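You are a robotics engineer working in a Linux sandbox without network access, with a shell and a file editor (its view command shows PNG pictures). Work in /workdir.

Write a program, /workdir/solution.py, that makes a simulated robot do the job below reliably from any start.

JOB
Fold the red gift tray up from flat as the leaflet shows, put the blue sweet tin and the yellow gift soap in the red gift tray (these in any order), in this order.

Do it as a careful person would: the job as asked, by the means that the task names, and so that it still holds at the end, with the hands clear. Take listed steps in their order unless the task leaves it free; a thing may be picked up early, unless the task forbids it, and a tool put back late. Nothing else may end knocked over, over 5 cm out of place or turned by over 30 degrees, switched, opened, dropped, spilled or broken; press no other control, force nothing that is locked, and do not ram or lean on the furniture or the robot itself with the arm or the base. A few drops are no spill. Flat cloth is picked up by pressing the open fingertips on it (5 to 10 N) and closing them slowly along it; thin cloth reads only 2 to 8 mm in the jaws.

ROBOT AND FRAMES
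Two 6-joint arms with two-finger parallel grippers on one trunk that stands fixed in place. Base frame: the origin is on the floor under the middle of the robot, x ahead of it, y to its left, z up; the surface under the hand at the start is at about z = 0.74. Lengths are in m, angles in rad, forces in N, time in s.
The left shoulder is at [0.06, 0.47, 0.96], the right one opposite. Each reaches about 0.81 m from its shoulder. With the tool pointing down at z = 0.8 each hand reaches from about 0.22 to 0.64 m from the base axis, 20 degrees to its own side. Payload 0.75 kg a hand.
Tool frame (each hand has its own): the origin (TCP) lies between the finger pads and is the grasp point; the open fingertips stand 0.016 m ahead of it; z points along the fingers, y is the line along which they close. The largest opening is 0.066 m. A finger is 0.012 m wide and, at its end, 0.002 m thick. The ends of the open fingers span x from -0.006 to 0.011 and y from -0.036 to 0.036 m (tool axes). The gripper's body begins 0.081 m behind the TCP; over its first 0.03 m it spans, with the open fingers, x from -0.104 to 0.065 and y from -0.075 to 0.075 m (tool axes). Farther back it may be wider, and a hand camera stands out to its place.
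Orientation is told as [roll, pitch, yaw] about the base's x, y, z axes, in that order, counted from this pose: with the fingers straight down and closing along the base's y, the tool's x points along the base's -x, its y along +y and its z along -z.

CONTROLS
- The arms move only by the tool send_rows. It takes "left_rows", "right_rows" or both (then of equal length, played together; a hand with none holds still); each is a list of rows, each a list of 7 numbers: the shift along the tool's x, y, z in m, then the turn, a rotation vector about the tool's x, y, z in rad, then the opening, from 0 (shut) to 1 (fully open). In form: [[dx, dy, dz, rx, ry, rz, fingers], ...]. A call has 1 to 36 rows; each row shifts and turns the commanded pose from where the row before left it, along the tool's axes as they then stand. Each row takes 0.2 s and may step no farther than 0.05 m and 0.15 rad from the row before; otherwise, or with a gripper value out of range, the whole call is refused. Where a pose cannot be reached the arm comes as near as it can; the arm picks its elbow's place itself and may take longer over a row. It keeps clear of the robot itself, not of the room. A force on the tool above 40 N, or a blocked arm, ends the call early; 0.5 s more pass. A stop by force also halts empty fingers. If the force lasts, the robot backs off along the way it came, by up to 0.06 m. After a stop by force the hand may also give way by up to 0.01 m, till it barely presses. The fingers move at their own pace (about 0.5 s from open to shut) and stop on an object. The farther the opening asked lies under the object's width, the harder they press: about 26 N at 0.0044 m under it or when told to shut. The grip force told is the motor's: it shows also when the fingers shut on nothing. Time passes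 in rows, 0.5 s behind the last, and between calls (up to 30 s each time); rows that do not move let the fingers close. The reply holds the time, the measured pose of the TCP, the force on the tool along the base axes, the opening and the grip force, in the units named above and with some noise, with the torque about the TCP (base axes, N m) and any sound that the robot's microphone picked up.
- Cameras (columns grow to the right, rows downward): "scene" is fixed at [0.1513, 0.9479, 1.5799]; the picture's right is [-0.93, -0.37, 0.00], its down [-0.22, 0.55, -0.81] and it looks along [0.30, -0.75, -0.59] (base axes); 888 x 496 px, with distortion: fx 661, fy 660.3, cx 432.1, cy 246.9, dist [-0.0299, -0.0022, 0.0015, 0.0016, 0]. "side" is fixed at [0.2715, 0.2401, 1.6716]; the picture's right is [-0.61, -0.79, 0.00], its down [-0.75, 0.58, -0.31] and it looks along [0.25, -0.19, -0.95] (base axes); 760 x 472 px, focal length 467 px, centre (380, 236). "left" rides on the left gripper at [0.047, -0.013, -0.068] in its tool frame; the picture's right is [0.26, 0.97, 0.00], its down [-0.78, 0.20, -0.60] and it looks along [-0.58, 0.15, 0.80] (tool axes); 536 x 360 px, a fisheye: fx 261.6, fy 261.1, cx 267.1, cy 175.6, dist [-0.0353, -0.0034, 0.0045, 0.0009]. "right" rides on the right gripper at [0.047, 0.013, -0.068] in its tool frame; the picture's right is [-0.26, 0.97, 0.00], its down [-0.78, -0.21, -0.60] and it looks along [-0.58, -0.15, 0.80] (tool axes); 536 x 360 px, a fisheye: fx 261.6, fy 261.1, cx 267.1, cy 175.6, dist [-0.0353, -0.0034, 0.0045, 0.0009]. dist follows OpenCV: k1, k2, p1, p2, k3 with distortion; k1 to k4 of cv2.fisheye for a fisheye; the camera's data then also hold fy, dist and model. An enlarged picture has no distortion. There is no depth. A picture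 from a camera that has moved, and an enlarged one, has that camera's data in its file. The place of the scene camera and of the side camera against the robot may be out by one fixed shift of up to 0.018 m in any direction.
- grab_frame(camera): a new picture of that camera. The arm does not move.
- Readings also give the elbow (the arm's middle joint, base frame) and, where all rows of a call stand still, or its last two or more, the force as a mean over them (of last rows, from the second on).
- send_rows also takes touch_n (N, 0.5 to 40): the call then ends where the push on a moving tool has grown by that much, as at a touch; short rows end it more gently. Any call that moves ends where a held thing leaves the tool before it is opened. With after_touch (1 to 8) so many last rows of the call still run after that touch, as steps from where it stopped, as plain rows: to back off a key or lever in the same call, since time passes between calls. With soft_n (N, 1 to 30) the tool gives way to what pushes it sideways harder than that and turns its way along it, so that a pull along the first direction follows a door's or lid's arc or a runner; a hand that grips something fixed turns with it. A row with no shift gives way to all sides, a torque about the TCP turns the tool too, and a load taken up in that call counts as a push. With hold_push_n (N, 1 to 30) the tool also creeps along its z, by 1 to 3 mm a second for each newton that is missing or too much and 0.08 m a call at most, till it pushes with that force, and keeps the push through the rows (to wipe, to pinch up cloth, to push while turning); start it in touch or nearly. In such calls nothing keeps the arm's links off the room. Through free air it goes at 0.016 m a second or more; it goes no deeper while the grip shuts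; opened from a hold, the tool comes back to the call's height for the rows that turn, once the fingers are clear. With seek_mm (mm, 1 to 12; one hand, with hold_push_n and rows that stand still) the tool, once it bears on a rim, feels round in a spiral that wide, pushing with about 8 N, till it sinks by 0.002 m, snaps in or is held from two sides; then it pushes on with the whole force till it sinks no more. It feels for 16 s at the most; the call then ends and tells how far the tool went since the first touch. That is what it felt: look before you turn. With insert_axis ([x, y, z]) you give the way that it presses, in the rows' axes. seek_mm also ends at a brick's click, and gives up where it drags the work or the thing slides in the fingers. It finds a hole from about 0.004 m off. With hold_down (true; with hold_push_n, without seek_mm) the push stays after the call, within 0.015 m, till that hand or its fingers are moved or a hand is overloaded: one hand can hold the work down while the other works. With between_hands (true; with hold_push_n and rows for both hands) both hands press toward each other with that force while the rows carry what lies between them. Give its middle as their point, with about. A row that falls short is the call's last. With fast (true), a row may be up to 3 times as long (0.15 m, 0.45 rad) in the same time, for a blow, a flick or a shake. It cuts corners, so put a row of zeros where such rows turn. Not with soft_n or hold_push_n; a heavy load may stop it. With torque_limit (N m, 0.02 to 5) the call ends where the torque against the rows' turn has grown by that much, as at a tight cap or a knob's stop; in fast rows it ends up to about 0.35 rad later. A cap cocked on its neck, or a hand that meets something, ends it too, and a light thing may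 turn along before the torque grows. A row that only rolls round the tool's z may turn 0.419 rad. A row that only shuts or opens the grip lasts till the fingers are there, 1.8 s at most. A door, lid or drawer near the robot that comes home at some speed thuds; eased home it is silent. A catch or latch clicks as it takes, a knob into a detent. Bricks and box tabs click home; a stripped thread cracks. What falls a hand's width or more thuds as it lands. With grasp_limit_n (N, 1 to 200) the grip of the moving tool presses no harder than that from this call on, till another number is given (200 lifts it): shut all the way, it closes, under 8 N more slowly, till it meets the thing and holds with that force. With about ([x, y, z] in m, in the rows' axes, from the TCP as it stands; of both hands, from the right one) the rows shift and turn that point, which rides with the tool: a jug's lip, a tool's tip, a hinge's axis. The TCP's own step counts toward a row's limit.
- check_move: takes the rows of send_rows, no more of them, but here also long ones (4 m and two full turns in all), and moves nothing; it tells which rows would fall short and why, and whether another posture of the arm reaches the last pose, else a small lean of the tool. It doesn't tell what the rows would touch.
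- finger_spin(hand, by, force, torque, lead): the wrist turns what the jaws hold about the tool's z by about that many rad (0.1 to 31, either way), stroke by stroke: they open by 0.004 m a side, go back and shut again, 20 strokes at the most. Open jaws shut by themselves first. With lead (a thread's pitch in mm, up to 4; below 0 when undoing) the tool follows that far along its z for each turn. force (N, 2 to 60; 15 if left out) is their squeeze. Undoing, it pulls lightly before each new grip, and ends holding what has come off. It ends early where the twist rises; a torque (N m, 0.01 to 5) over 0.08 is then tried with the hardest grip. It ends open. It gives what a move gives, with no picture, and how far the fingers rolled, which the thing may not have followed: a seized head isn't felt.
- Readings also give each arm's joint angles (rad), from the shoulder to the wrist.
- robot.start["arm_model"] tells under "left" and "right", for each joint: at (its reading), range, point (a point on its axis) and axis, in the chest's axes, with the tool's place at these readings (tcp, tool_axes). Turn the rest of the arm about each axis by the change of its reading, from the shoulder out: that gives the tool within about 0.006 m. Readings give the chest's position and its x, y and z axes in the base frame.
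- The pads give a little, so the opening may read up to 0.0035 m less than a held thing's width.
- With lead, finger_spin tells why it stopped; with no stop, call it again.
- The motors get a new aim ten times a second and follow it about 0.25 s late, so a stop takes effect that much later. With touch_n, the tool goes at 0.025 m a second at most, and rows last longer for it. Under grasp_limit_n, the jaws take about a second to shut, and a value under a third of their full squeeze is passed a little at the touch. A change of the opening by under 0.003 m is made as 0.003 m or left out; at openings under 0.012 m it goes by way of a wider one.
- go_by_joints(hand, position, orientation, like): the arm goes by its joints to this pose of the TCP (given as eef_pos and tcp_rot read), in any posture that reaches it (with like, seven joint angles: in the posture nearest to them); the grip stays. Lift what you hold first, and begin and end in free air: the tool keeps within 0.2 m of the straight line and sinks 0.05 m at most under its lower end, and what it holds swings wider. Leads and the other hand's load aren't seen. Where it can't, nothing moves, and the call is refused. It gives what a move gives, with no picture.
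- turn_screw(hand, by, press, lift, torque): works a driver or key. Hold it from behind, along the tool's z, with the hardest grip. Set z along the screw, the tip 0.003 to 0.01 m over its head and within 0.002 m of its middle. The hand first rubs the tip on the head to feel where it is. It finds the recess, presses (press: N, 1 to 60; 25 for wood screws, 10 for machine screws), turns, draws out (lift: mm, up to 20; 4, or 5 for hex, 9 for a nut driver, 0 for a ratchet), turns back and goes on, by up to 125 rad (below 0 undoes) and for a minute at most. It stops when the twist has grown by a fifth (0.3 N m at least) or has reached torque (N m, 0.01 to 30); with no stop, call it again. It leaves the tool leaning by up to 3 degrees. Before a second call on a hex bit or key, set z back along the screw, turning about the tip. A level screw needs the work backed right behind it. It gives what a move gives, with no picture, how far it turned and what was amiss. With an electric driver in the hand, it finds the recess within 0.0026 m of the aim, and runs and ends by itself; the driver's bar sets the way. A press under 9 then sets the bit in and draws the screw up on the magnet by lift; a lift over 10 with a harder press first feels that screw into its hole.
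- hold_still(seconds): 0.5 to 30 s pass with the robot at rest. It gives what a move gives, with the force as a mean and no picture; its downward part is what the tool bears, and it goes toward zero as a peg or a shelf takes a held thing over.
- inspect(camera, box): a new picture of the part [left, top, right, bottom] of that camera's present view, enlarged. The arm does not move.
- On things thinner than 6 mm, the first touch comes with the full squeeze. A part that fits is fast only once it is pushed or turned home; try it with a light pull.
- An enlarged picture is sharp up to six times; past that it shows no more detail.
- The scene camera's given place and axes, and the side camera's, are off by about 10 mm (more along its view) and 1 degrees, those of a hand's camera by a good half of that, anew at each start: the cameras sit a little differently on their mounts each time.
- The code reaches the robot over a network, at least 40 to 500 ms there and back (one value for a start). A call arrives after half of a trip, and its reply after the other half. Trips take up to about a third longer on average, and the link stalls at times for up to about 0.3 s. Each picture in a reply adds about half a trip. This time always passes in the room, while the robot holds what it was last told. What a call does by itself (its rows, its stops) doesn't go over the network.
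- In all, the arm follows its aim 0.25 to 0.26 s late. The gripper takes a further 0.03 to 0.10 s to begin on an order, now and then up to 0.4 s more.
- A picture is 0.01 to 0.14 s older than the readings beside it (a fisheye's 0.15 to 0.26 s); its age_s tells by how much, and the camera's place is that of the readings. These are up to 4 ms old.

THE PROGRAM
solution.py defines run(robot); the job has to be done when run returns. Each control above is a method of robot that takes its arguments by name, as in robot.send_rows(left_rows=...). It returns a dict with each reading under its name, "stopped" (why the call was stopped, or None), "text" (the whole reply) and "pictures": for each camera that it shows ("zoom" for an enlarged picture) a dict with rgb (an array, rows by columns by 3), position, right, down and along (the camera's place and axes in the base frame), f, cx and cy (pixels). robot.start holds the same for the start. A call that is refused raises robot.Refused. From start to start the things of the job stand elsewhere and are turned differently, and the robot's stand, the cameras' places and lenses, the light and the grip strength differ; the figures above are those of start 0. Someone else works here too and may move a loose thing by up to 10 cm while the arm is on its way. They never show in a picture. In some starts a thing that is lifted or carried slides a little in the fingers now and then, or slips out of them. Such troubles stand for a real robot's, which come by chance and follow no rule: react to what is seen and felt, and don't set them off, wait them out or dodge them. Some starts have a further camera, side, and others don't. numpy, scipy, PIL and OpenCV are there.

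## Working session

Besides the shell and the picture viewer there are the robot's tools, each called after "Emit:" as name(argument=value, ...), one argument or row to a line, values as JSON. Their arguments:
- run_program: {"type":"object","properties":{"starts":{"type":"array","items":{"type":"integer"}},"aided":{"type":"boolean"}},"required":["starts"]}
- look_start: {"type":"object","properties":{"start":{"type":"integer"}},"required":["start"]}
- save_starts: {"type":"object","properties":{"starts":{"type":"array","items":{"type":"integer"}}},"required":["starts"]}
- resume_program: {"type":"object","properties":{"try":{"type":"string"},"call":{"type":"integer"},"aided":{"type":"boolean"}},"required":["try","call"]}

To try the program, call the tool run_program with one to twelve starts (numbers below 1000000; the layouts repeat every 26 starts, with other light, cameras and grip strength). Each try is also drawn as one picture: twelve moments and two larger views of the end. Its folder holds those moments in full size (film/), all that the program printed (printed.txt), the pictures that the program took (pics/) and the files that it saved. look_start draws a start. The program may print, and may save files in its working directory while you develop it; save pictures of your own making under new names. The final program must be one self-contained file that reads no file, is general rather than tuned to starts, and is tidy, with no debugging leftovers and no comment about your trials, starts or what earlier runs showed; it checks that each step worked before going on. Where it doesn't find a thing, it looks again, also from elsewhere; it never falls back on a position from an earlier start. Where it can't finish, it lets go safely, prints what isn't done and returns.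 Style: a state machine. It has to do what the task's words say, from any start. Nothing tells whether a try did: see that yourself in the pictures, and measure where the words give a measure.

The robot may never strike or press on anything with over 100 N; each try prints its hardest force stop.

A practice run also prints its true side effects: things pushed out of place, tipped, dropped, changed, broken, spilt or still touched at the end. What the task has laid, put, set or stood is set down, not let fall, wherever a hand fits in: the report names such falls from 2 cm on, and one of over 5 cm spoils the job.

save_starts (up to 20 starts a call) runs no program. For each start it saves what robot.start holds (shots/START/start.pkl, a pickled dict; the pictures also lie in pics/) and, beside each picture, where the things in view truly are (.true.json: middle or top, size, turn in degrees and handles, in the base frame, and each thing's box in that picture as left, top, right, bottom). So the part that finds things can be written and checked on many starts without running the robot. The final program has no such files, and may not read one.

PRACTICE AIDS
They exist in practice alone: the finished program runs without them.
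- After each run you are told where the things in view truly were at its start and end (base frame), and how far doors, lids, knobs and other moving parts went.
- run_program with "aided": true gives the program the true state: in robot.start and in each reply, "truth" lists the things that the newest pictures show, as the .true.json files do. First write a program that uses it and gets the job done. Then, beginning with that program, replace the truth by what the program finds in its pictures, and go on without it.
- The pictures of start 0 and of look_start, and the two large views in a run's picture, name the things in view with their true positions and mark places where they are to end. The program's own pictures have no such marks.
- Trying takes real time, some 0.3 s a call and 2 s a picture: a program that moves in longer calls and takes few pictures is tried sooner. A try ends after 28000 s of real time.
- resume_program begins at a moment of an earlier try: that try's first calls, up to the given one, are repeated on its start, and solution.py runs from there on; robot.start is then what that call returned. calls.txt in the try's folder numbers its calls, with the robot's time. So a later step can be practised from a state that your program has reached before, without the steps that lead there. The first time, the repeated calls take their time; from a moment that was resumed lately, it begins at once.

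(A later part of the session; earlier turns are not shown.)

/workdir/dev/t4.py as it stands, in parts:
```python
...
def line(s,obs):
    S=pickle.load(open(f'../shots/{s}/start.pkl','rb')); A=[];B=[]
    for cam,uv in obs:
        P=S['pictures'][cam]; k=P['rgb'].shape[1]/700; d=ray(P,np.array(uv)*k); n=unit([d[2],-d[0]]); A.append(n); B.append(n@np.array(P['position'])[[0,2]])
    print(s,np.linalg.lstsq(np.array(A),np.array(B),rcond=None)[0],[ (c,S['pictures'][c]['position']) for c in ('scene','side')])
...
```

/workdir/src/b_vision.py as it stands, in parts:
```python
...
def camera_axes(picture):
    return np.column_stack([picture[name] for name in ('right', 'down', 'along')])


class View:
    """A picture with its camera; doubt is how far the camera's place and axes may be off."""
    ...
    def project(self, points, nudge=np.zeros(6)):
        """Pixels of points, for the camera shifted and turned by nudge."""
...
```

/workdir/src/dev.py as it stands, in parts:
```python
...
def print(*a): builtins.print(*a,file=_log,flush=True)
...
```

```bash
cd /workdir; grep -v '^  \.' runs/053_start5/log.txt | cut -c1-200; sed -n '/STATE raise_near_wall/,$p' runs/053_start5/log.txt | cut -c1-200 | head -75
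```

```text
[0 0s] STATE calibrate
CAL 19 misfit 0.93 l [ 2.2  0.5 -0.7 -5.2 -2.7  2.6] [-0. -1. -2. -4.  1.  0.] r [-0.6 -0.6 -0.   0.9 -0.2 -2.9] [ 1.  1. -5. -3.  2. -4.]
[48 106s] SEEN (398,201,2)  g514 1.00  TRUE (389,203,3) 
   gift blue 0.679 0.250 err [16. -3.]
[48 106s] STATE set_aside yellow gift soap
   gift yellow 0.493 -0.236 err [5. 0.]
   gift yellow None err False
[66 138s] SEEN (399,201,2)  g508 1.00  TRUE (389,203,3) 
   gift blue 0.679 0.250 err [16. -3.]
[66 138s] STATE drag_blank
[74 163s] SEEN (461,36,-5)  g523 1.00  TRUE (453,39,-5) 
   gift blue 0.680 0.250 err [17. -3.]
[74 163s] STATE drag_blank
[83 186s] SEEN (446,21,-1)  g531 1.00  TRUE (439,24,0) 
   gift blue 0.679 0.250 err [16. -3.]
[83 186s] STATE raise_near_wall
raise_near_wall: the near wall is not in the fingers
[117 256s] SEEN (476,14,-2)  g511 1.00  TRUE (468,16,-2) 
   gift blue 0.679 0.250 err [16. -3.]
[117 256s] STATE drag_blank
[125 276s] SEEN (449,21,-1)  g525 1.00  TRUE (441,23,0) 
   gift blue 0.679 0.251 err [16. -2.]
[125 276s] STATE raise_near_wall
raise_near_wall: the near wall is not in the fingers
[160 347s] SEEN (489,5,-9)  g513 1.00  TRUE (481,8,-8) N4
   gift blue 0.679 0.250 err [16. -3.]
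[160 347s] STATE drag_blank
[169 372s] SEEN (448,22,-1)  g529 1.00  TRUE (440,24,-1) N4
   gift blue 0.679 0.251 err [16. -2.]
[169 372s] STATE raise_near_wall
[202 458s] SEEN (394,-7,0) N76 g474 0.94  TRUE (387,-6,1) N76
   gift blue 0.679 0.250 err [16. -3.]
[202 458s] STATE raise_far_wall
[207 469s] SEEN (387,-39,-25) N84 g287 0.97  TRUE (381,-37,-24) N83
   gift blue 0.681 0.259 err [18.  6.]
raise_far_wall: the far wall is not in the fingers
[225 503s] SEEN (389,-40,-25) N68 g483 0.96  TRUE (383,-39,-25) N68
   gift blue 0.679 0.250 err [16. -3.]
[225 503s] STATE raise_far_wall
raise_far_wall: the far wall is not in the fingers
letting go with the left hand: the left hand cannot reach [0.327 0.06  0.847]
letting go with the left hand: the left hand finds no way to [0.3  0.25 0.93]
survey: the left hand finds no way to [0.3  0.25 0.93]
letting go with the left hand: the left hand cannot reach [0.319 0.075 0.853]
   EXTRA 250 ["left hand out of reach, approached as far as the arm can: row 2 (row 2: the arm can't take that pose from this posture; short by 0.015 m and 0.087 rad"]
letting go with the left hand: a pose was out of reach
[254 564s] SEEN (394,-41,-26) N60 g517 0.97  TRUE (389,-40,-26) N61 F3
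   gift blue 0.679 0.250 err [16. -3.]
[254 564s] STATE raise_near_wall
stopped
[254 564s] END (389,-40,-26) N61 F3
[83 186s] STATE raise_near_wall
  .84 raise_near_wall:1123 fly (439,24,0)  |r -93,-78,24 e2,-1,0 F-2,-4,-1 w65.9 |l -112,74,24 e2,-0,-0 F1,-3,-0 w24.8
  .85 pinch_up_edge:1089  (439,24,0)  |r -94,-81,2 e1,-4,-2 F-2,-5,6 w65.9
  .86 pinch_up_edge:1092  (439,24,0)  |r -83,-78,2 e-5,0,-0 F-8,0,11 w65.9
  .87 pinch_up_edge:1093 creep (450,24,3)  |r -84,-79,3 e5,-6,1 F-6,-7,4 w65.9
  .88 pinch_up_edge:1093 creep (450,24,3)  |r -90,-74,3 e9,-6,1 F-3,-5,2 w65.9
  .89 pinch_up_edge:1093 creep (450,24,3)  |r -93,-72,3 e9,-5,1 F3,4,1 w65.9
  .90 pinch_up_edge:1096  (450,24,3)  |r -93,-72,2 e0,-1,-0 F-9,-0,20 w65.9
  .91 pinch_up_edge:1099  (450,24,3)  |r -93,-72,1 e0,-1,-1 F-11,-5,26 w65.9
  .92 pinch_up_edge:1099  (450,24,3)  |r -92,-72,0 e1,-1,-1 F-11,-4,26 w65.9
  .93 pinch_up_edge:1099  (450,24,3)  |r -92,-72,-0 e0,-1,-1 F-13,-6,27 w65.9
  .94 pinch_up_edge:1099  (450,24,3)  |r -92,-72,-1 e0,-1,-1 F-12,-3,24 w65.9
  .95 pinch_up_edge:1099  (450,25,3)  |r -91,-73,-0 e2,-1,1 F-15,-8,31 w64.4
  .96 pinch_up_edge:1101  (452,25,4)  |r -93,-73,-0 e3,-3,-0 F3,11,14 w65.9
  .97 pinch_up_edge:1103  (452,25,4)  |r -94,-73,-0 e3,-2,-0 F-3,5,22 w63.7
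  .98 pinch_up_edge:1104  (452,25,4) N4 |r -89,-74,2 e7,-3,0 F-12,-5,25 w53.6
  .99 raise_near_wall:1125  (453,24,3) N4 |l -104,80,10 e-2,0,0 F-4,0,2 w25.2
  .100 raise_near_wall:1128  (463,17,-2) N3 |l -105,78,9 e0,1,-0 F-3,-0,-2 w25.2
  .101 raise_near_wall:1130 grip (466,17,-2)  |r -93,-76,3 e9,-3,1 F-6,-1,29 w64.4
  .102 raise_near_wall:1136  (466,17,-2)  |l -91,78,19 e1,1,-0 F1,-3,-1 w4.0
  .103 raise_near_wall:1138 grip (467,17,-2)  |l -92,79,19 e1,1,-0 F-0,0,-1 w0.0
  .104 raise_near_wall:1140 rise (468,16,-2)  |r -94,-76,77 e0,-1,-3 F-1,-0,-5 w65.9
raise_near_wall: the near wall is not in the fingers
  .105 let_go_safely:928 <lambda> (468,16,-2)  |r -94,-76,77 e1,-0,-0 F5,8,0 w65.9
  .106 let_go_safely:928 <lambda> (468,16,-2)  |l -92,80,19 e1,1,-0 F-0,-1,0 w0.0
  .107 draw_back:920 grip (468,16,-2)  |r -94,-77,77 e1,-1,-1 F3,5,1 w65.9
  .108 draw_back:921  (468,16,-2)  |r -93,-77,125 e-0,-1,-3 F-0,-0,-1 w65.9
  .109 draw_back:920 grip (468,16,-2)  |l -92,81,19 e1,1,0 F0,-0,-0 w29.9
  .110 draw_back:921  (468,16,-2)  |l -109,81,51 e1,2,-3 F0,-4,-3 w29.9
  .111 let_go_safely:928 <lambda> (468,16,-2)  |r -93,-78,128 e-0,-2,-2 F3,4,-3 w65.9
  .112 let_go_safely:928 <lambda> (468,16,-2)  |l -108,82,129 e2,2,-1 F-0,0,-7 w29.9
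  .113 let_go_safely:928 <lambda> (468,16,-2)  |r -159,-271,191 e0,0,1 F4,5,2 w65.9
  .114 let_go_safely:928 <lambda> (468,16,-2)  |l -174,228,189 e2,-0,-1 F4,-4,-2 w65.9
[117 256s] SEEN (476,14,-2)  g511 1.00  TRUE (468,16,-2) 
   gift blue 0.679 0.250 err [16. -3.]
[117 256s] STATE drag_blank
  .118 drag_blank:1068 fly (468,16,-2)  |l 9,178,21 e-0,-0,-1 F2,-1,-1 w0.0 |r 7,-181,21 e1,1,-0 F5,4,-0 w0.0
  .119 drag_blank:1069  (468,17,-2)  |l 7,178,1 e-2,1,-1 F-4,1,9 w0.0 |r 5,-185,2 e-2,-2,0 F-1,-3,8 w0.0
  .120 drag_blank:1074  (441,23,0)  |l 5,180,1 e3,2,0 F12,-4,7 w0.0 |r 3,-186,2 e0,-1,-0 F10,2,6 w0.0
  .121 drag_blank:1078 rise (441,23,0)  |l 5,181,96 e-0,1,-4 F-1,1,-5 w0.0 |r 1,-185,99 e-2,1,-1 F-1,-1,-5 w0.0
  .122 look:946 park (441,23,0)  |l -140,227,189 e1,-0,-1 F4,-3,-1 w65.9 |r -141,-274,192 e-0,-1,2 F3,3,-1 w65.9
[125 276s] SEEN (449,21,-1)  g525 1.00  TRUE (441,23,0) 
   gift blue 0.679 0.251 err [16. -2.]
[125 276s] STATE raise_near_wall
  .126 raise_near_wall:1123 fly (441,23,0)  |r -95,-79,25 e1,-2,1 F-1,-2,-0 w65.9 |l -111,76,24 e3,1,0 F-1,1,-0 w25.9
  .127 pinch_up_edge:1089  (441,23,0)  |r -97,-82,2 e-1,-5,-2 F0,-1,6 w65.9
  .128 pinch_up_edge:1092  (441,23,0)  |r -85,-78,2 e-6,-1,-0 F-8,-1,10 w65.9
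  .129 pinch_up_edge:1093 creep (453,24,3)  |r -84,-78,4 e4,-5,2 F-8,-8,2 w65.9
  .130 pinch_up_edge:1093 creep (453,24,3)  |r -91,-74,3 e8,-6,1 F3,2,1 w65.9
  .131 pinch_up_edge:1093 creep (453,24,3)  |r -91,-74,2 e11,-6,0 F7,8,5 w65.5
  .132 pinch_up_edge:1093 creep (453,24,3)  |r -92,-74,2 e14,-6,0 F9,9,3 w65.5
  .133 pinch_up_edge:1096  (453,24,3)  |r -91,-74,2 e0,-0,0 F-9,-0,18 w65.9
  .134 pinch_up_edge:1099  (453,24,3)  |r -91,-74,1 e0,-1,0 F-11,-3,26 w65.9
  .135 pinch_up_edge:1099  (453,24,3)  |r -91,-74,1 e0,-1,0 F-12,-5,27 w65.9
  .136 pinch_up_edge:1099  (453,24,3)  |r -91,-74,0 e0,-1,0 F-12,-5,27 w65.9
  .137 pinch_up_edge:1099  (453,24,3)  |r -91,-74,-1 e0,-1,0 F-12,-4,25 w65.9
  .138 pinch_up_edge:1099  (453,24,3)  |r -90,-75,-0 e1,-1,1 F-16,-8,28 w64.8
  .139 pinch_up_edge:1101  (455,24,3)  |r -90,-76,-1 e3,-2,-0 F2,9,15 w65.9
  .140 pinch_up_edge:1103  (455,24,3)  |r -91,-76,-0 e2,-2,0 F-6,-0,20 w63.7
  .141 pinch_up_edge:1104  (455,24,3) N6 |r -88,-76,2 e5,-3,1 F-14,-8,27 w55.8
  .142 raise_near_wall:1125  (455,24,3) N6 |l -104,80,10 e-2,1,0 F-7,5,8 w25.9
  .143 raise_near_wall:1128  (462,20,0) N7 |l -99,79,10 e0,1,0 F-3,0,1 w26.3
  .144 raise_near_wall:1130 grip (465,19,-1) N6 |r -91,-78,3 e6,-3,1 F-13,-8,28 w64.4
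  .145 raise_near_wall:1136  (479,9,-8) N4 |l -111,77,18 e1,3,-1 F-1,3,-0 w5.0
  .146 raise_near_wall:1138 grip (479,9,-8) N4 |l -110,76,18 e1,2,-1 F-1,-1,-1 w0.0
  .147 raise_near_wall:1140 rise (481,8,-8) N4 |r -95,-81,78 e-0,-1,-2 F-1,-0,-4 w65.9
raise_near_wall: the near wall is not in the fingers
  .148 let_go_safely:928 <lambda> (481,8,-8) N4 |r -94,-80,78 e1,0,-1 F4,8,0 w65.9
  .149 let_go_safely:928 <lambda> (481,8,-8) N4 |l -111,75,20 e1,-1,1 F1,-2,-1 w0.0
  .150 draw_back:920 grip (481,8,-8) N4 |r -94,-81,78 e1,-0,-1 F4,6,0 w65.9
  .151 draw_back:921  (481,8,-8) N4 |r -92,-82,127 e0,-2,-1 F-4,-6,-2 w65.9
  .152 draw_back:920 grip (481,8,-8) N4 |l -110,76,20 e2,-0,1 F2,-5,-1 w29.9
  .153 draw_back:921  (481,8,-8) N4 |l -128,76,51 e2,1,-3 F1,-4,-4 w29.9
  .154 let_go_safely:928 <lambda> (481,8,-8) N4 |r -92,-82,129 e0,-2,-1 F2,3,-4 w65.9
  .155 let_go_safely:928 <lambda> (481,8,-8) N4 |l -128,77,127 e2,2,-3 F0,0,-6 w29.9
```

```bash
cd /workdir; sed -n '/^\[169 372s\] STATE/,/^\[225 503s\] STATE/p' runs/053_start5/log.txt | cut -c1-200 | grep -v lambda
```

```text
[169 372s] STATE raise_near_wall
  .170 raise_near_wall:1123 fly (440,24,-1) N4 |r -94,-79,25 e1,-1,1 F3,2,-1 w65.9 |l -111,75,24 e2,0,-0 F-1,1,0 w24.8
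  .171 pinch_up_edge:1089  (440,24,-1) N4 |r -96,-82,2 e-1,-4,-2 F1,0,5 w65.9
  .172 pinch_up_edge:1092  (440,24,-1) N4 |r -85,-79,2 e-8,-1,-0 F-10,-5,8 w65.9
  .173 pinch_up_edge:1093 creep (455,27,2) N4 |r -83,-80,3 e5,-5,2 F-8,-9,3 w65.9
  .174 pinch_up_edge:1093 creep (455,27,2) N4 |r -90,-77,2 e11,-5,0 F7,7,4 w65.9
  .175 pinch_up_edge:1093 creep (455,27,2) N4 |r -91,-77,2 e16,-7,0 F11,9,4 w65.2
  .176 pinch_up_edge:1093 creep (455,27,2) N4 |r -92,-78,2 e15,-6,0 F11,10,2 w65.2
  .177 pinch_up_edge:1096  (455,27,2) N4 |r -91,-78,2 e0,-0,0 F-4,5,20 w65.9
  .178 pinch_up_edge:1099  (455,27,2) N4 |r -91,-78,2 e0,-1,0 F-11,-3,26 w65.9
  .179 pinch_up_edge:1099  (455,27,2) N4 |r -91,-78,1 e1,-1,0 F-8,-0,25 w65.9
  .180 pinch_up_edge:1099  (455,27,2) N4 |r -91,-78,-0 e0,-1,-0 F-11,-3,26 w65.9
  .181 pinch_up_edge:1099  (455,27,2) N4 |r -91,-78,-1 e0,-1,0 F-12,-4,27 w65.9
  .182 pinch_up_edge:1099  (455,27,2) N4 |r -91,-78,-0 e1,-1,1 F-17,-8,29 w64.8
  .183 pinch_up_edge:1101  (457,27,3) N4 |r -91,-78,-1 e4,-2,-0 F3,11,14 w65.9
  .184 pinch_up_edge:1103  (457,27,3) N4 |r -92,-78,-0 e3,-2,-0 F-0,7,21 w63.7
  .185 pinch_up_edge:1104  (457,27,3) N10 |r -88,-78,2 e7,-3,1 F-12,-4,25 w54.7
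  .186 raise_near_wall:1125  (457,27,3) N10 |l -103,79,9 e-2,1,0 F-4,4,2 w24.8
  .187 raise_near_wall:1128  (461,24,1) N12 |l -94,77,9 e-1,0,0 F-7,3,3 w25.2
  .188 raise_near_wall:1130 grip (465,23,0) N11 |r -93,-79,3 e6,-2,1 F-9,-3,29 w64.4
  .189 raise_near_wall:1136  (476,15,-6) N27 |l -99,79,17 e2,5,-2 F1,2,-0 w5.0
  .190 raise_near_wall:1138 grip (476,15,-6) N29 |l -98,79,18 e3,5,-1 F-3,4,4 w3.6
  .191 raise_near_wall:1140 rise (478,15,-6) N29 |r -96,-82,79 e-2,-1,-1 F-1,-1,-5 w65.9
  .192 raise_near_wall:1143 park (478,14,-5 z1/1) N31 |r -154,-277,194 e0,2,4 F4,5,1 w65.9
  .193 crease_wall:1151  (384,-2,0) N128 |l -38,78,32 e11,-0,10 F-1,6,13 w0.7
  .195 crease_wall:1155  (387,-6,1) N80 |l -69,78,40 e2,-5,13 F-6,5,16 w0.7
  .196 crease_wall:1156 let_go (387,-6,1) N80 |l -69,78,40 e2,-5,14 F-7,8,11 w0.7
  .197 crease_wall:1156 let_go (387,-6,1) N76 |l -68,82,33 e3,-2,6 F-3,3,3 w34.9
  .198 crease_wall:1156 let_go (387,-6,1) N76 |l -69,87,93 e2,4,-7 F-0,1,-6 w34.9
  .199 look:946 park (387,-6,1) N76 |l -80,256,188 e3,-1,-2 F6,-6,-2 w65.9
[202 458s] SEEN (394,-7,0) N76 g474 0.94  TRUE (387,-6,1) N76
   gift blue 0.679 0.250 err [16. -3.]
[202 458s] STATE raise_far_wall
  .203 hold:1170 fly (387,-6,1) N76 |l -62,56,27 e4,1,0 F1,-2,0 w40.0
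  .204 hold:1171 grip (392,-7,0) N82 |l -67,55,27 e5,1,1 F1,0,1 w0.7
  .205 hold:1176  (381,-37,-24) N83 |l -67,58,27 e1,2,1 F-4,2,6 w0.7
[207 469s] SEEN (387,-39,-25) N84 g287 0.97  TRUE (381,-37,-24) N83
   gift blue 0.681 0.259 err [18.  6.]
  .208 raise_far_wall:1205 fly (381,-37,-24) N83 |r 129,-62,18 e-2,-1,-2 F-4,-4,-1 w44.6
  .209 raise_far_wall:1207  (381,-39,-25) N67 |l -75,57,25 e1,1,0 F-4,1,2 w0.7
  .210 raise_far_wall:1208  (381,-39,-24) N68 |r 78,-59,79 e-1,-1,2 F-2,-4,-1 w5.8
  .211 raise_far_wall:1210 grip (381,-39,-24) N68 |r 79,-59,79 e-0,-0,1 F-2,-2,-1 w0.0
raise_far_wall: the far wall is not in the fingers
  .214 set_down:915  (382,-38,-25) N68 |l -74,58,25 e1,1,-0 F-3,1,0 w0.7
  .215 draw_back:920 grip (383,-38,-25) N68 |r 78,-59,79 e0,0,1 F1,2,-1 w29.9
  .216 draw_back:921  (383,-38,-25) N68 |r 92,-65,119 e-0,-1,-1 F-4,-5,-2 w29.9
  .217 draw_back:920 grip (383,-39,-25) N68 |l -75,58,26 e2,1,0 F1,0,1 w29.9
  .218 draw_back:921  (383,-39,-25) N68 |l -86,67,65 e-1,3,-5 F2,-1,-1 w29.9
[225 503s] SEEN (389,-40,-25) N68 g483 0.96  TRUE (383,-39,-25) N68
   gift blue 0.679 0.250 err [16. -3.]
[225 503s] STATE raise_far_wall
```

View /workdir/start0/pics/000_scene.png

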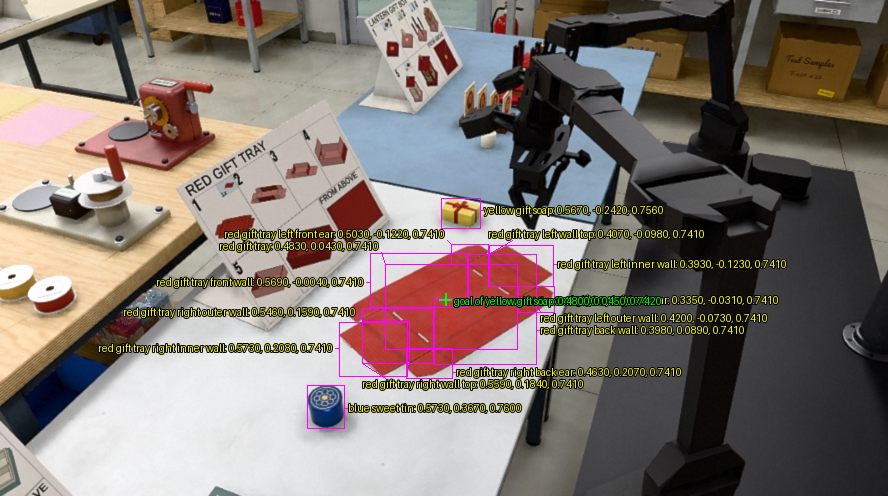

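```bash
cd /workdir; cat src/b_vision.py
```

```text
# -------------------------------------------------------------------------------------- vision

def camera_axes(picture):
    return np.column_stack([picture[name] for name in ('right', 'down', 'along')])


class View:
    """A picture with its camera; doubt is how far the camera's place and axes may be off."""

    def __init__(self, picture, place, axes, doubt):
        self.lens, self.place, self.axes, self.doubt = picture, place, axes, doubt
        self.rgb = cv2.GaussianBlur(picture['rgb'].astype(np.float32), (0, 0), 0.7)
        self.size = self.rgb.shape[1::-1]
        self.colours = {}

    def project(self, points, nudge=np.zeros(6)):
        """Pixels of points, for the camera shifted and turned by nudge."""
        x, y, z = ((points - self.place - nudge[:3]) @ turned(nudge[3:]) @ self.axes).T
        lens = self.lens
        if lens.get('model') == 'fisheye':
            radius = np.hypot(x, y) + 1e-9
            angle = np.minimum(np.arctan2(radius, z), 1.5)
            scale = angle * np.polyval([*lens['dist'][::-1], 1], angle ** 2) / radius
            x, y = x * scale, y * scale
        else:
            x, y = (np.clip(c / np.maximum(z, 1e-3), -1.3, 1.3) for c in (x, y))
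            k1, k2, p1, p2, k3 = lens.get('dist', np.zeros(5))
            r2 = x * x + y * y
            scale = np.polyval([k3, k2, k1, 1], r2)
            x, y = (x * scale + 2 * p1 * x * y + p2 * (r2 + 2 * x * x),
                    y * scale + 2 * p2 * x * y + p1 * (r2 + 2 * y * y))
        return np.stack([lens['cx'] + lens['f'] * x, lens['cy'] + lens.get('fy', lens['f']) * y], -1)

    def colour(self, name):
        """How far each pixel has the colour (0 to 1), and the evidence for it (-1 to 1).

        The evidence is zero on dark pixels, where the arms may hide what lies behind them.
        """
        if name not in self.colours:
            white = np.percentile(self.rgb[::4, ::4].min(-1), 90)
            bright = self.rgb[::4, ::4][self.rgb[::4, ::4].min(-1) >= white].mean(0)
            r, g, b = np.moveaxis(self.rgb / bright, -1, 0)
            strength = {'red': lambda: (r - np.maximum(g, b)) / (r + 0.06) / 0.37,
                        'blue': lambda: np.minimum((b - r) / (b + 0.12) / 0.36,
                                                   (b - g) / (b + 0.12) / 0.15),
                        'yellow': lambda: np.minimum((g - b) / (g + 0.12) / 0.24,
                                                     (g / (r + 0.01) - 0.4) / 0.25)}[name]()
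            share = np.clip(0.5 + 1.3 * (strength - 1), 0, 1)
            plain = np.maximum(r, np.maximum(g, b)) > 0.4
            self.colours[name] = share, np.where((share > 0.5) | plain, 2 * share - 1, 0)
        return self.colours[name]


def sample(image, pixels):
    if pixels.size == 0:
        return np.zeros(pixels.shape[:-1])
    return cv2.remap(image.astype(np.float32), pixels.astype(np.float32), None, cv2.INTER_LINEAR)


class Shape:
    """A thing of one colour made of flat faces; found by fitting its outline to pictures.

    With a lid, the first face has no dependable colour and is left out of account.
    """

    def __init__(self, name, colour, faces, spacing, lid=False):
        self.name, self.colour, self.lid, self.points = name, colour, lid, np.vstack(faces)
        ends = np.cumsum([len(face) for face in faces])
        self.loops = [np.arange(end - len(face), end) for face, end in zip(faces, ends)]
        marks = []
        for loop in self.loops:
            for a, b in zip(loop, np.roll(loop, -1)):
                count = round(norm(self.points[a] - self.points[b]) / spacing)
                if not (lid and np.all(self.points[[a, b], 2] == self.points[0, 2])):
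                    marks += [(a, b, (k + 0.5) / count) for k in range(count)]
        self.first, self.second, self.share = map(np.array, zip(*marks))

    def corners(self, state):
        return self.points @ frame_of(state).axes.T + (state['x'], state['y'], TABLE + state['z'])

    def marks(self, corners, further=0.0):
        """Evenly spaced points on all edges."""
        first = corners[self.first]
        return first + (corners[self.second] - first) * (self.share[:, None] + further)

    def fill(self, size, corners, to_pixels):
        """The silhouette: 1 on the coloured faces, 2 on a lid."""
        mask = np.zeros(size[::-1], np.uint8)
        between = np.linspace(0, 1, 4, endpoint=False)[:, None]
        rims = [corners[loop, None] + between * (corners[np.roll(loop, -1)] - corners[loop])[:, None]
                for loop in self.loops]
        pixels = (to_pixels(np.vstack(rims).reshape(-1, 3)) * 16).astype(np.int32)
        for loop in self.loops[::-1]:
            cv2.fillPoly(mask, [pixels[4 * loop[0]:4 * loop[-1] + 4]],
                         2 if self.lid and loop[0] == 0 else 1, shift=4)
        return mask

    def outline(self, view, corners, nudge):
        """The marks on the silhouette: their numbers, pixels and outward normals."""
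        pixels = view.project(self.marks(corners), nudge)
        along = view.project(self.marks(corners, 0.01), nudge) - pixels
        normals = along[:, ::-1] * (1, -1) / (np.linalg.norm(along, axis=1, keepdims=True) + 1e-9)
        mask = self.fill(view.size, corners, lambda points: view.project(points, nudge)) > 0
        ahead, behind = (sample(mask, pixels[:, None] + normals[:, None] * way).mean(1)
                         for way in ([[2], [4]], [[-2], [-4]]))
        keep = (np.abs(ahead - behind) > 0.7) & np.all(
            (pixels > 5) & (pixels < np.subtract(view.size, 6)), 1)
        return np.flatnonzero(keep), pixels[keep], (normals * np.sign(behind - ahead)[:, None])[keep]

    def edges(self, view, pixels, normals, reach):
        """Along each normal: the offset of the nearest colour edge, if found, if in plain sight."""
        offsets = np.arange(-reach - 2, reach + 2.1, 0.5)
        lines = pixels[:, None] + normals[:, None] * offsets[:, None]
        share, evidence = (sample(image, lines) for image in view.colour(self.colour))
        crossing = ((share[:, 4:-5] >= 0.5) & (share[:, 5:-4] < 0.5)
                    & (evidence[:, :-9] > 0.2) & (evidence[:, 9:] < -0.4))
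        best = np.argmin(np.where(crossing, np.abs(offsets[4:-5]), 1e3), 1)
        rows, middle = np.arange(len(pixels)), len(offsets) // 2
        inner, outer = share[rows, best + 4], share[rows, best + 5]
        plain = (np.abs(evidence[:, [middle - 6, middle + 6]]) > 0.3).all(1)
        return (offsets[best + 4] + 0.5 * (inner - 0.5) / np.maximum(inner - outer, 1e-3),
                crossing[rows, best], plain | crossing[rows, best])

    def aim(self, view, state, reach):
        """The turn of the camera, within reach pixels, that lays the outline on the thing."""
        _, pixels, normals = self.outline(view, self.corners(state), np.zeros(6))
        evidence = view.colour(self.colour)[1]
        shifts = np.array(list(product(np.arange(-reach, reach + 1, 3.0), repeat=2)))[:, None]
        scores = (sample(evidence, pixels - 4 * normals + shifts)
                  - sample(evidence, pixels + 4 * normals + shifts)).sum(1)
        right, down = shifts[np.argmax(scores), 0] / view.lens['f']
        return np.r_[0, 0, 0, view.axes @ (down, -right, 0)]

    def fit(self, views, state, doubts, search=0):
        """Refines the named parts of the state, and the cameras, by the edges in the views."""
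        count = len(doubts)
        spread = np.r_[list(doubts.values()), np.repeat([view.doubt for view in views], 3)]
        change = np.zeros(len(spread))
        if search:
            change[count:] = np.concatenate([self.aim(view, state, search) for view in views])

        def unpack(values):
            return ({**state, **{key: state[key] + v for key, v in zip(doubts, values)}},
                    values[count:].reshape(-1, 6))

        def misses(values):
            trial, nudges = unpack(values)
            marks = self.marks(self.corners(trial))
            return np.concatenate([((view.project(marks[numbers], nudge) - pixels) * normals).sum(1)
                                   for view, nudge, (numbers, pixels, normals)
                                   in zip(views, nudges, targets)])

        for reach in (14, 14, 9, 9, 6, 4, 3, 3):
            trial, nudges = unpack(change)
            targets, seen = [], 0
            for view, nudge in zip(views, nudges):
                numbers, pixels, normals = self.outline(view, self.corners(trial), nudge)
                offsets, found, plain = self.edges(view, pixels, normals, reach)
                targets.append([a[found] for a in (numbers, pixels + normals * offsets[:, None],
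                                                   normals)])
                seen += plain.sum()
            miss = misses(change)
            slopes = np.stack([misses(change + 1e-5 * e) - miss
                               for e in np.eye(len(change))], 1) / 1e-5
            step = np.zeros(len(change))
            for _ in range(4):
                weights = 0.5 / (1 + ((miss + slopes @ step) * 4 / reach) ** 2)
                certainty = slopes.T @ (slopes * weights[:, None]) + np.diag(spread ** -2.0)
                step = -np.linalg.solve(certainty, slopes.T @ (weights * miss) + change / spread ** 2)
            change = change + step
        good = int((np.abs(miss + slopes @ step) < 1.5).sum())
        return Fit(*unpack(change), good, good / max(seen, 1), certainty)

    def covered(self, views, state):
        """For each view, the evidence for the colour on the pixels of the silhouette."""
        corners = self.corners(state)
        return [view.colour(self.colour)[1][self.fill(view.size, corners, view.project) == 1]
                for view in views]

    def overlap(self, views, state):
        return sum(evidence.sum() for evidence in self.covered(views, state))

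    def search(self, views, state, yaws):
        """The place and turn on the whole table at which the silhouette matches best."""
        cell, corners = 0.004, self.corners(state)
        level, half = corners[:, 2].mean(), int(np.ptp(corners[:, :2], axis=0).max() / cell * 0.7) + 12
        xs, ys = np.arange(0.2, 0.76, cell), np.arange(-0.45, 0.55, cell)
        grid = np.stack(np.meshgrid(xs, ys, level, indexing='ij'), -1).reshape(-1, 3)
        maps = [sample(view.colour(self.colour)[1], view.project(grid).reshape(len(xs), -1, 2))
                for view in views]
        best = -np.inf, state
        for yaw in yaws:
            corners, scores = self.corners({**state, 'yaw': yaw}), 0
            for view, evidence in zip(views, maps):
                def on_map(points, eye=view.place):
                    hits = eye + (points - eye) * (eye[2] - level) / (eye[2] - points[:, 2:])
                    return (hits[:, 1::-1] - (state['y'], state['x'])) / cell + half
                mask = self.fill((2 * half + 1,) * 2, corners, on_map)
                inside, ring = mask == 1, cv2.dilate(mask, np.ones((7, 7), np.uint8)) * (mask == 0) > 0
                pattern = inside / (inside.sum() + 10) - ring / (ring.sum() + 10)
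                scores = scores + cv2.filter2D(evidence, -1, pattern, borderType=cv2.BORDER_CONSTANT)
            row, column = np.unravel_index(np.argmax(scores), scores.shape)
            if scores[row, column] > best[0]:
                best = scores[row, column], {**state, 'x': xs[row], 'y': ys[column], 'yaw': yaw}
        return best[1]


@dataclass
class Fit:
    state: dict
    nudges: np.ndarray      # for each view, the shift and turn of its camera
    good: int               # marks that lie on an edge in a picture
    share: float            # ... out of those in plain sight
    certainty: np.ndarray


def frame_of(state):
    return Frame(state['x'], state['y'], state['yaw'])


def prism(name, colour, outline, height, lid=False):
    low, high = (np.column_stack([outline, np.full(len(outline), z)]) for z in (0, height))
    sides = [np.array([low[k - 1], low[k], high[k], high[k - 1]]) for k in range(len(low))]
    return Shape(name, colour, [high] + sides, 0.005, lid)


WALL_HINGE, WALL = 0.071, 0.052             # half the base's width; the height of all walls
EAR_HINGE, END_HINGE = 0.1033, 0.1058       # distances from the middle, along the tray
FLAP_EDGE, CARD = 0.213, 0.0016
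WALLS = {'near wall': -1, 'far wall': 1}


class Blank(Shape):
    """The tray: panels that hang on each other by creases. Its state holds each crease's angle."""

    def __init__(self):
        self.panels = {'base': (None, None, None)}      # parent, a point on the crease, its axis
        faces = [[(-71, -105.8), (71, -105.8), (71, 105.8), (-71, 105.8)]]
        for wall, side in WALLS.items():
            self.panels[wall] = 'base', side * WALL_HINGE * AHEAD, -side * LEFT
            faces.append(np.multiply([(71, -103.3), (123, -103.3), (123, 103.3), (71, 103.3)], (side, 1)))
            for hand, end in SIDE.items():
                self.panels[f'{wall} {hand} ear'] = wall, end * EAR_HINGE * LEFT, end * AHEAD
                faces.append(np.multiply([(72.6, 103.3), (121.4, 103.3), (117.7, 146), (105.4, 169.6),
                                          (76.5, 169.6), (73, 165.5)], (side, end)))
        for hand, end in SIDE.items():
            parent = 'base'
            for part, y0, y1, x0, x1 in (('outer', 105.8, 157.8, 71.4, 71.4),
                                         ('top', 157.8, 162.6, 68.6, 68.4),
                                         ('inner', 162.6, 213.0, 68.4, 65.5)):
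                self.panels[f'{hand} {part}'] = parent, end * y0 / 1000 * LEFT, end * AHEAD
                faces.append(np.multiply([(-x0, y0), (x0, y0), (x1, y1), (-x1, y1)], (1, end)))
                parent = f'{hand} {part}'
        self.creases = list(self.panels)[1:]
        super().__init__('red gift tray', 'red',
                         [np.pad(np.array(face) / 1000, ((0, 0), (0, 1))) for face in faces], 0.006)

    def corners(self, state):
        base = frame_of(state)
        placed, corners = {'base': (base.axes, base.at(0, 0, CARD / 2 + state['z']))}, []
        for (name, (parent, point, axis)), loop in zip(self.panels.items(), self.loops):
            if parent:
                (rot, shift), fold = placed[parent], turned(axis * state[name])
                placed[name] = rot @ fold, shift + rot @ (point - fold @ point)
            corners.append(self.points[loop] @ placed[name][0].T + placed[name][1])
        return np.vstack(corners)


TRAY = Blank()
TIN = prism('blue sweet tin', 'blue',
            [(0.027 * np.cos(a), 0.027 * np.sin(a)) for a in np.arange(0, 360, 22.5) * DEG],
            0.04, lid=True)
SOAP = prism('yellow gift soap', 'yellow',
             [(-0.0375, -0.025), (0.0375, -0.025), (0.0375, 0.025), (-0.0375, 0.025)], 0.032)


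class Eyes:
    """Takes pictures, and tells from them where the things are."""

    def __init__(self, body):
        self.body = body
        self.scene_nudge = np.zeros(6)
        self.calibrated = False

    def view(self, camera):
        picture = self.body.call('grab_frame', camera=camera)['pictures'][camera]
        axes = camera_axes(picture)
        if camera == 'scene':
            return View(picture, picture['position'] + self.scene_nudge[:3],
                        turned(self.scene_nudge[3:]) @ axes,
                        (0.003, 0.003) if self.calibrated else (0.015, 0.02))
        arm = self.body.arms[camera]
        return View(picture, *arm.true_camera(arm.q),
                    (0.0012, 0.004) if self.calibrated else (0.02, 0.07))

    @staticmethod
    def find_gift(shape, views, last=None):
        """The gift's state, or None: near where it last was, or else anywhere on the table."""
        yaws = [0.0] if shape is TIN else np.arange(0, 180, 15) * DEG
        doubts = {'x': 0.02, 'y': 0.02, 'yaw': 1e-3 if shape is TIN else 0.3}
        guess = shape.search(views, last or {'x': 0.45, 'y': 0.0, 'z': 0.0, 'yaw': 0.0}, yaws)
        for start in [shape.search(views, guess, yaws)] + [last] * bool(last):
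            fit = shape.fit(views, start, doubts)
            if fit.good >= 18 and any(evidence.sum() > 0.25 * len(evidence) + 20
                                      for evidence in shape.covered(views, fit.state)):
                return fit.state
        return None

    @staticmethod
    def find_tray(views, expected):
        """The tray's place and crease angles, or None."""
        def refine(state):
            flat = [crease for crease in TRAY.creases if state[crease] < 9 * DEG]
            doubts = {crease: 0.01 if crease in flat or 'top' in crease else 0.1
                      for crease in TRAY.creases}
            return TRAY.fit(views, {**state, **dict.fromkeys(flat, 0.0)},
                            {'x': 0.02, 'y': 0.02, 'yaw': 0.15, **doubts})

        def settle(state):
            for _ in range(2):
                state = refine(state).state
                for choices in CREASE_CHOICES:
                    trials = [state] + [{**state, **choice} for choice in choices]
                    scores = [TRAY.overlap(views, trial) - 0.6 * sum(
                        abs(trial[k] - state[k]) for k in choices[0]) / DEG for trial in trials]
                    state = trials[int(np.argmax(scores))]
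            return refine(state)

        fits = [settle(expected)]
        if fits[0].share < 0.9 or fits[0].good < 150:
            fits.append(settle(TRAY.search(views, expected, np.arange(-85, 90, 5) * DEG)))
        best = max(fits, key=lambda fit: TRAY.overlap(views, fit.state))
        return best if best.share >= 0.7 and best.good >= 60 else None


CREASE_CHOICES = (
    [[{wall: a * DEG} for a in range(0, 121, 10)] for wall in WALLS]
    + [[{f'{wall} {hand} ear': a * DEG} for a in range(0, 121, 15)] for wall in WALLS for hand in HANDS]
    + [[{f'{hand} outer': a * DEG, f'{hand} top': curl / 2 * DEG, f'{hand} inner': curl / 2 * DEG}
        for a in range(0, 91, 15) for curl in (0, 45, 90, 135, 180)] for hand in HANDS])
```

```bash
cd /workdir; for s in 1 8; do echo == $s; grep -v '^  \.' runs/053_start$s/log.txt | grep -v gift | cut -c1-150; grep -E 'pinch_up_edge:(1089|1093|1101|1103|1104)|raise_near_wall:11(25|28|30|36|38)' runs/053_start$s/log.txt | cut -c1-130 | head -40; done
```

```text
== 1
[0 0s] STATE calibrate
CAL 20 misfit 0.92 l [ 0.5 -0.   0.2 -2.9 -0.7 -0.3] [-1. -1. -0.  3. -5. -2.] r [-0.5  0.1  0.1  1.2 -0.2  1.4] [ 2.  2.  0.  8.  0. -8.]
[48 98s] SEEN (449,102,-38)  g497 0.98  TRUE (446,99,-38) 
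[66 127s] SEEN (449,102,-38)  g497 0.98  TRUE (446,99,-38) 
[66 127s] STATE drag_blank
[76 154s] SEEN (420,30,-10)  g501 0.99  TRUE (418,27,-10) 
[76 154s] STATE drag_blank
[85 176s] SEEN (419,23,-9)  g507 0.98  TRUE (417,19,-9) 
[85 176s] STATE drag_blank
[93 198s] SEEN (421,24,-9)  g509 0.99  TRUE (419,21,-9) 
[93 198s] STATE drag_blank
[102 220s] SEEN (420,22,-9)  g510 0.98  TRUE (417,19,-9) 
[102 220s] STATE drag_blank
[110 240s] SEEN (421,22,-9)  g504 0.99  TRUE (419,19,-9) 
[110 240s] STATE drag_blank
[119 262s] SEEN (418,23,-9)  g508 0.98  TRUE (416,20,-9) 
[119 262s] STATE drag_blank
[127 283s] SEEN (420,23,-9)  g513 0.98  TRUE (417,20,-9) 
[127 283s] STATE drag_blank
[135 304s] SEEN (422,23,-9)  g506 0.99  TRUE (419,20,-9) 
[135 304s] STATE drag_blank
[143 325s] SEEN (425,22,-8)  g512 1.00  TRUE (422,19,-8) 
[143 325s] STATE drag_blank
[152 348s] SEEN (425,22,-7)  g514 0.99  TRUE (422,19,-7) 
[152 348s] STATE drag_blank
[160 368s] SEEN (426,22,-7)  g512 1.00  TRUE (424,19,-7) 
[160 368s] STATE drag_blank
[168 388s] SEEN (429,22,-6)  g514 1.00  TRUE (426,19,-6) 
[168 388s] STATE drag_blank
[176 409s] SEEN (433,23,-5)  g512 1.00  TRUE (430,20,-5) 
[176 409s] STATE raise_near_wall
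raise_near_wall: the near wall is not in the fingers
[213 478s] SEEN (458,19,-2)  g515 1.00  TRUE (455,16,-2) 
[213 478s] STATE raise_near_wall
raise_near_wall: the near wall is not in the fingers
[244 538s] SEEN (492,7,-10)  g516 1.00  TRUE (488,4,-10) N3
[244 538s] STATE drag_blank
[253 561s] SEEN (451,22,-1)  g514 1.00  TRUE (448,19,-2) N3
[253 561s] STATE raise_near_wall
   EXTRA 277 ['LOST']
[287 642s] SEEN (499,8,-5)  g486 0.99  TRUE (494,6,-5) N8
[297 662s] END (494,6,-5) N8
  .178 pinch_up_edge:1089  (430,20,-5)  |r -99,-76,4 e1,-3,0 F-3,-6,8 w66.0
  .180 pinch_up_edge:1093 creep (446,19,-1)  |r -88,-71,6 e6,-5,2 F-7,-10,2 w66.0
  .181 pinch_up_edge:1093 creep (447,19,-1)  |r -98,-66,5 e13,-5,1 F7,8,6 w65.6
  .182 pinch_up_edge:1093 creep (447,19,-1)  |r -98,-66,5 e18,-5,1 F11,11,2 w65.1
  .183 pinch_up_edge:1093 creep (447,19,-1)  |r -99,-66,5 e18,-4,1 F11,12,3 w65.1
  .190 pinch_up_edge:1101  (447,19,-1)  |r -97,-67,1 e0,-1,-1 F-1,10,15 w66.0
  .191 pinch_up_edge:1103  (447,19,-1)  |r -99,-66,2 e-1,-1,-1 F-10,-3,21 w63.9
  .192 pinch_up_edge:1104  (447,19,-1) N3 |r -93,-67,3 e5,-2,-1 F-14,-9,27 w53.6
  .193 raise_near_wall:1125  (449,17,-1)  |l -106,87,12 e2,-1,3 F-4,-0,8 w24.5
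  .194 raise_near_wall:1128  (451,16,-2)  |l -90,90,14 e7,3,2 F-0,-0,2 w24.8
  .197 raise_near_wall:1130 grip (454,16,-2)  |r -98,-66,3 e6,-1,-1 F-12,-7,28 w63.9
  .198 raise_near_wall:1136  (455,16,-2)  |l -81,90,19 e3,4,-1 F-0,1,0 w5.8
  .199 raise_near_wall:1138 grip (455,16,-2)  |l -81,89,19 e3,4,-1 F-1,1,0 w0.0
  .215 pinch_up_edge:1089  (455,16,-2)  |r -100,-76,4 e-1,-2,0 F-2,-1,10 w65.8
  .223 pinch_up_edge:1101  (462,17,0)  |r -88,-75,1 e3,-1,-1 F2,10,15 w66.0
  .224 pinch_up_edge:1103  (463,17,0)  |r -92,-75,1 e0,-2,-1 F-7,1,23 w59.5
  .225 pinch_up_edge:1104  (463,18,0) N6 |r -91,-76,3 e1,-1,-1 F-17,-11,27 w58.5
  .226 raise_near_wall:1125  (463,18,0) N6 |l -112,83,11 e0,3,2 F-9,11,11 w25.8
  .227 raise_near_wall:1128  (469,15,-1) N6 |l -107,81,11 e-1,-0,0 F-7,2,4 w26.4
  .228 raise_near_wall:1130 grip (474,14,-2) N5 |r -95,-75,4 e5,-1,-1 F-8,0,30 w64.4
  .229 raise_near_wall:1136  (488,4,-10) N3 |l -119,80,17 e3,7,-2 F-1,2,0 w4.4
  .230 raise_near_wall:1138 grip (488,4,-10) N3 |l -119,80,17 e3,6,-2 F-4,4,1 w0.0
  .255 pinch_up_edge:1089  (448,19,-2) N3 |r -98,-77,4 e0,-3,-0 F-2,-5,10 w66.0
  .257 pinch_up_edge:1093 creep (459,21,1) N3 |r -88,-75,5 e5,-5,1 F-7,-10,3 w66.0
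  .258 pinch_up_edge:1093 creep (459,21,1) N3 |r -92,-71,5 e9,-5,1 F2,0,1 w66.0
  .259 pinch_up_edge:1093 creep (459,21,1) N3 |r -94,-71,4 e12,-5,0 F6,6,5 w65.5
  .260 pinch_up_edge:1093 creep (459,21,1) N3 |r -94,-71,4 e14,-5,0 F9,7,6 w65.5
  .267 pinch_up_edge:1101  (460,21,1) N3 |r -92,-72,1 e2,-1,-0 F2,11,17 w66.0
  .268 pinch_up_edge:1103  (460,21,1) N3 |r -94,-72,1 e1,-1,-1 F-10,-3,21 w62.7
  .269 pinch_up_edge:1104  (461,21,1) N8 |r -92,-72,3 e4,-1,-1 F-15,-9,27 w57.5
  .270 raise_near_wall:1125  (461,21,1) N8 |l -109,83,11 e1,1,1 F-6,3,8 w24.8
  .271 raise_near_wall:1128  (468,16,-2) N10 |l -104,82,11 e4,1,1 F-2,-2,0 w25.2
  .272 raise_near_wall:1130 grip (471,16,-2) N9 |r -95,-72,4 e6,-1,-0 F-14,-10,28 w64.4
  .273 raise_near_wall:1136  (483,8,-9) N21 |l -114,83,17 e3,8,-2 F-1,2,0 w4.8
  .274 raise_near_wall:1138 grip (483,8,-9) N22 |l -113,83,17 e3,8,-2 F-2,2,2 w3.6
== 8
[0 0s] STATE calibrate
CAL 18 misfit 0.69 l [ 0.1  0.2 -0.5 -1.1 -1.7  2.7] [ 1.  0. -1.  3. -3. -5.] r [-0.7  0.2 -0.6  2.6 -2.8  2.9] [-1. -2. -1.  0. -2. -5.]
[48 114s] SEEN (431,30,22)  g473 1.00  TRUE (419,28,22) 
[66 148s] SEEN (431,30,22)  g473 1.00  TRUE (419,28,22) 
[66 148s] STATE drag_blank
[76 174s] SEEN (404,14,15)  g486 0.99  TRUE (392,12,15) 
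[76 174s] STATE drag_blank
[86 200s] SEEN (417,15,10)  g489 1.00  TRUE (405,13,10) 
[86 200s] STATE drag_blank
[96 226s] SEEN (427,16,7)  g506 1.00  TRUE (415,14,7) 
[96 226s] STATE drag_blank
[106 251s] SEEN (434,18,4)  g508 0.99  TRUE (422,15,4) 
[106 251s] STATE raise_near_wall
   EXTRA 107 ["left hand out of reach, approached as far as the arm can: row 26 (row 26: the arm would meet the robot's body; short by 0.018 m and 0.0
raise_near_wall: a pose was out of reach
[120 284s] SEEN (434,18,4)  g500 0.99  TRUE (422,15,4) 
[120 284s] STATE raise_near_wall
   EXTRA 121 ["left hand out of reach, approached as far as the arm can: row 26 (row 26: the arm would meet the robot's body; short by 0.023 m and 0.0
raise_near_wall: a pose was out of reach
[134 316s] SEEN (434,18,4)  g506 0.99  TRUE (422,15,4) 
[134 316s] STATE raise_near_wall
   EXTRA 135 ["left hand out of reach, approached as far as the arm can: row 26 (row 26: the arm would meet the robot's body; short by 0.022 m and 0.0
raise_near_wall: a pose was out of reach
[148 349s] SEEN (434,18,4)  g520 0.99  TRUE (422,15,4) 
[148 349s] STATE raise_near_wall
stopped
[148 349s] END (422,15,4) 
```

```bash
cd /workdir; ls dev; cat dev/mont.py; python - <<'E'
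import json
t=json.load(open('shots/0/pics/000_scene.true.json')) if __import__('os').path.exists('shots/0/pics/000_scene.true.json') else None
import glob
print(glob.glob('shots/0/*'),glob.glob('shots/0/pics/*'))
E
```

```text
an1.py
an2.py
c1.py
coll.py
e1.py
e10.py
e11.py
e12.py
e13.py
e14.py
e15.py
e16.py
e17.py
e18.py
e19.py
e2.py
e20.py
e21.py
e22.py
e23.py
e24.py
e25.py
e26.py
e27.py
e28.py
e3.py
e3a.py
e4.py
e5.py
e6.py
e7.py
e8.py
e9.py
ear.py
end.py
fitk.py
fitk2.py
full1.py
grid.py
lib0.py
lib1.py
mock.py
mont.py
ortho.py
prim.py
t1.py
t2.py
t3.py
t4.py
t5.py
v1.py
v2.py
v3.py
v4.py
vis.py
wall.py
import sys
from PIL import Image
def mont(files,cols=2,out='/workdir/pics/a.png',w=None):
    ims=[Image.open(f).convert('RGB') for f in files]
    if w: ims=[m.resize((w,int(m.size[1]*w/m.size[0])),Image.LANCZOS) for m in ims]
    W=max(m.size[0] for m in ims); H=max(m.size[1] for m in ims); r=(len(ims)+cols-1)//cols
    M=Image.new('RGB',(W*cols,H*r))
    for i,m in enumerate(ims): M.paste(m,(W*(i%cols),H*(i//cols)))
    M.save(out)
if __name__=='__main__': mont(sys.argv[3:],int(sys.argv[1]),w=int(sys.argv[2]) or None)
['shots/0/start.pkl', 'shots/0/pics'] ['shots/0/pics/000_scene.png', 'shots/0/pics/000_left.json', 'shots/0/pics/000_left.png', 'shots/0/pics/000_side.true.json', 'shots/0/pics/000_scene.json', 'shots/0/pics/000_scene.true.json', 'shots/0/pics/000_right.true.json', 'shots/0/pics/000_right.png', 'shots/0/pics/000_left.true.json', 'shots/0/pics/000_side.json', 'shots/0/pics/000_right.json', 'shots/0/pics/000_side.png']
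```

```bash
cd /workdir/src; cat > /tmp/ortho.py <<'E'
import sys,pickle; sys.path.insert(0,'/workdir/src')
exec(open('/workdir/src/a_arm.py').read()); exec(open('/workdir/src/b_vision.py').read())
from PIL import Image,ImageDraw
ims=[]
for s in range(0,26,1):
    st=pickle.load(open(f'/workdir/shots/{s}/start.pkl','rb')); p=st['pictures']['scene']
    v=View(p,p['position'],camera_axes(p),(0,0))
    xs=np.arange(0.9,0.1,-0.005); ys=np.arange(0.6,-0.8,-0.005)
    g=np.stack(np.meshgrid(xs,ys,0.74,indexing='ij'),-1).reshape(-1,3)
    px=v.project(g).reshape(len(xs),-1,2).astype(np.float32)
    im=Image.fromarray(cv2.remap(p['rgb'],px,None,cv2.INTER_LINEAR)); d=ImageDraw.Draw(im)
    for y in(-0.3,-0.4,-0.5,-0.6): c=(0.6-y)/0.005; d.line([c,0,c,160],fill=(0,255,0))
    for x in(0.2,0.3): r=(0.9-x)/0.005; d.line([0,r,280,r],fill=(0,255,0))
    d.text((2,2),str(s),fill=(255,255,0)); ims.append(im)
M=Image.new('RGB',(280*5,160*6))
for i,m in enumerate(ims): M.paste(m,(280*(i%5),160*(i//5)))
M.save('/workdir/pics/a.png')
E
python /tmp/ortho.py
```

```text
(no output)
```

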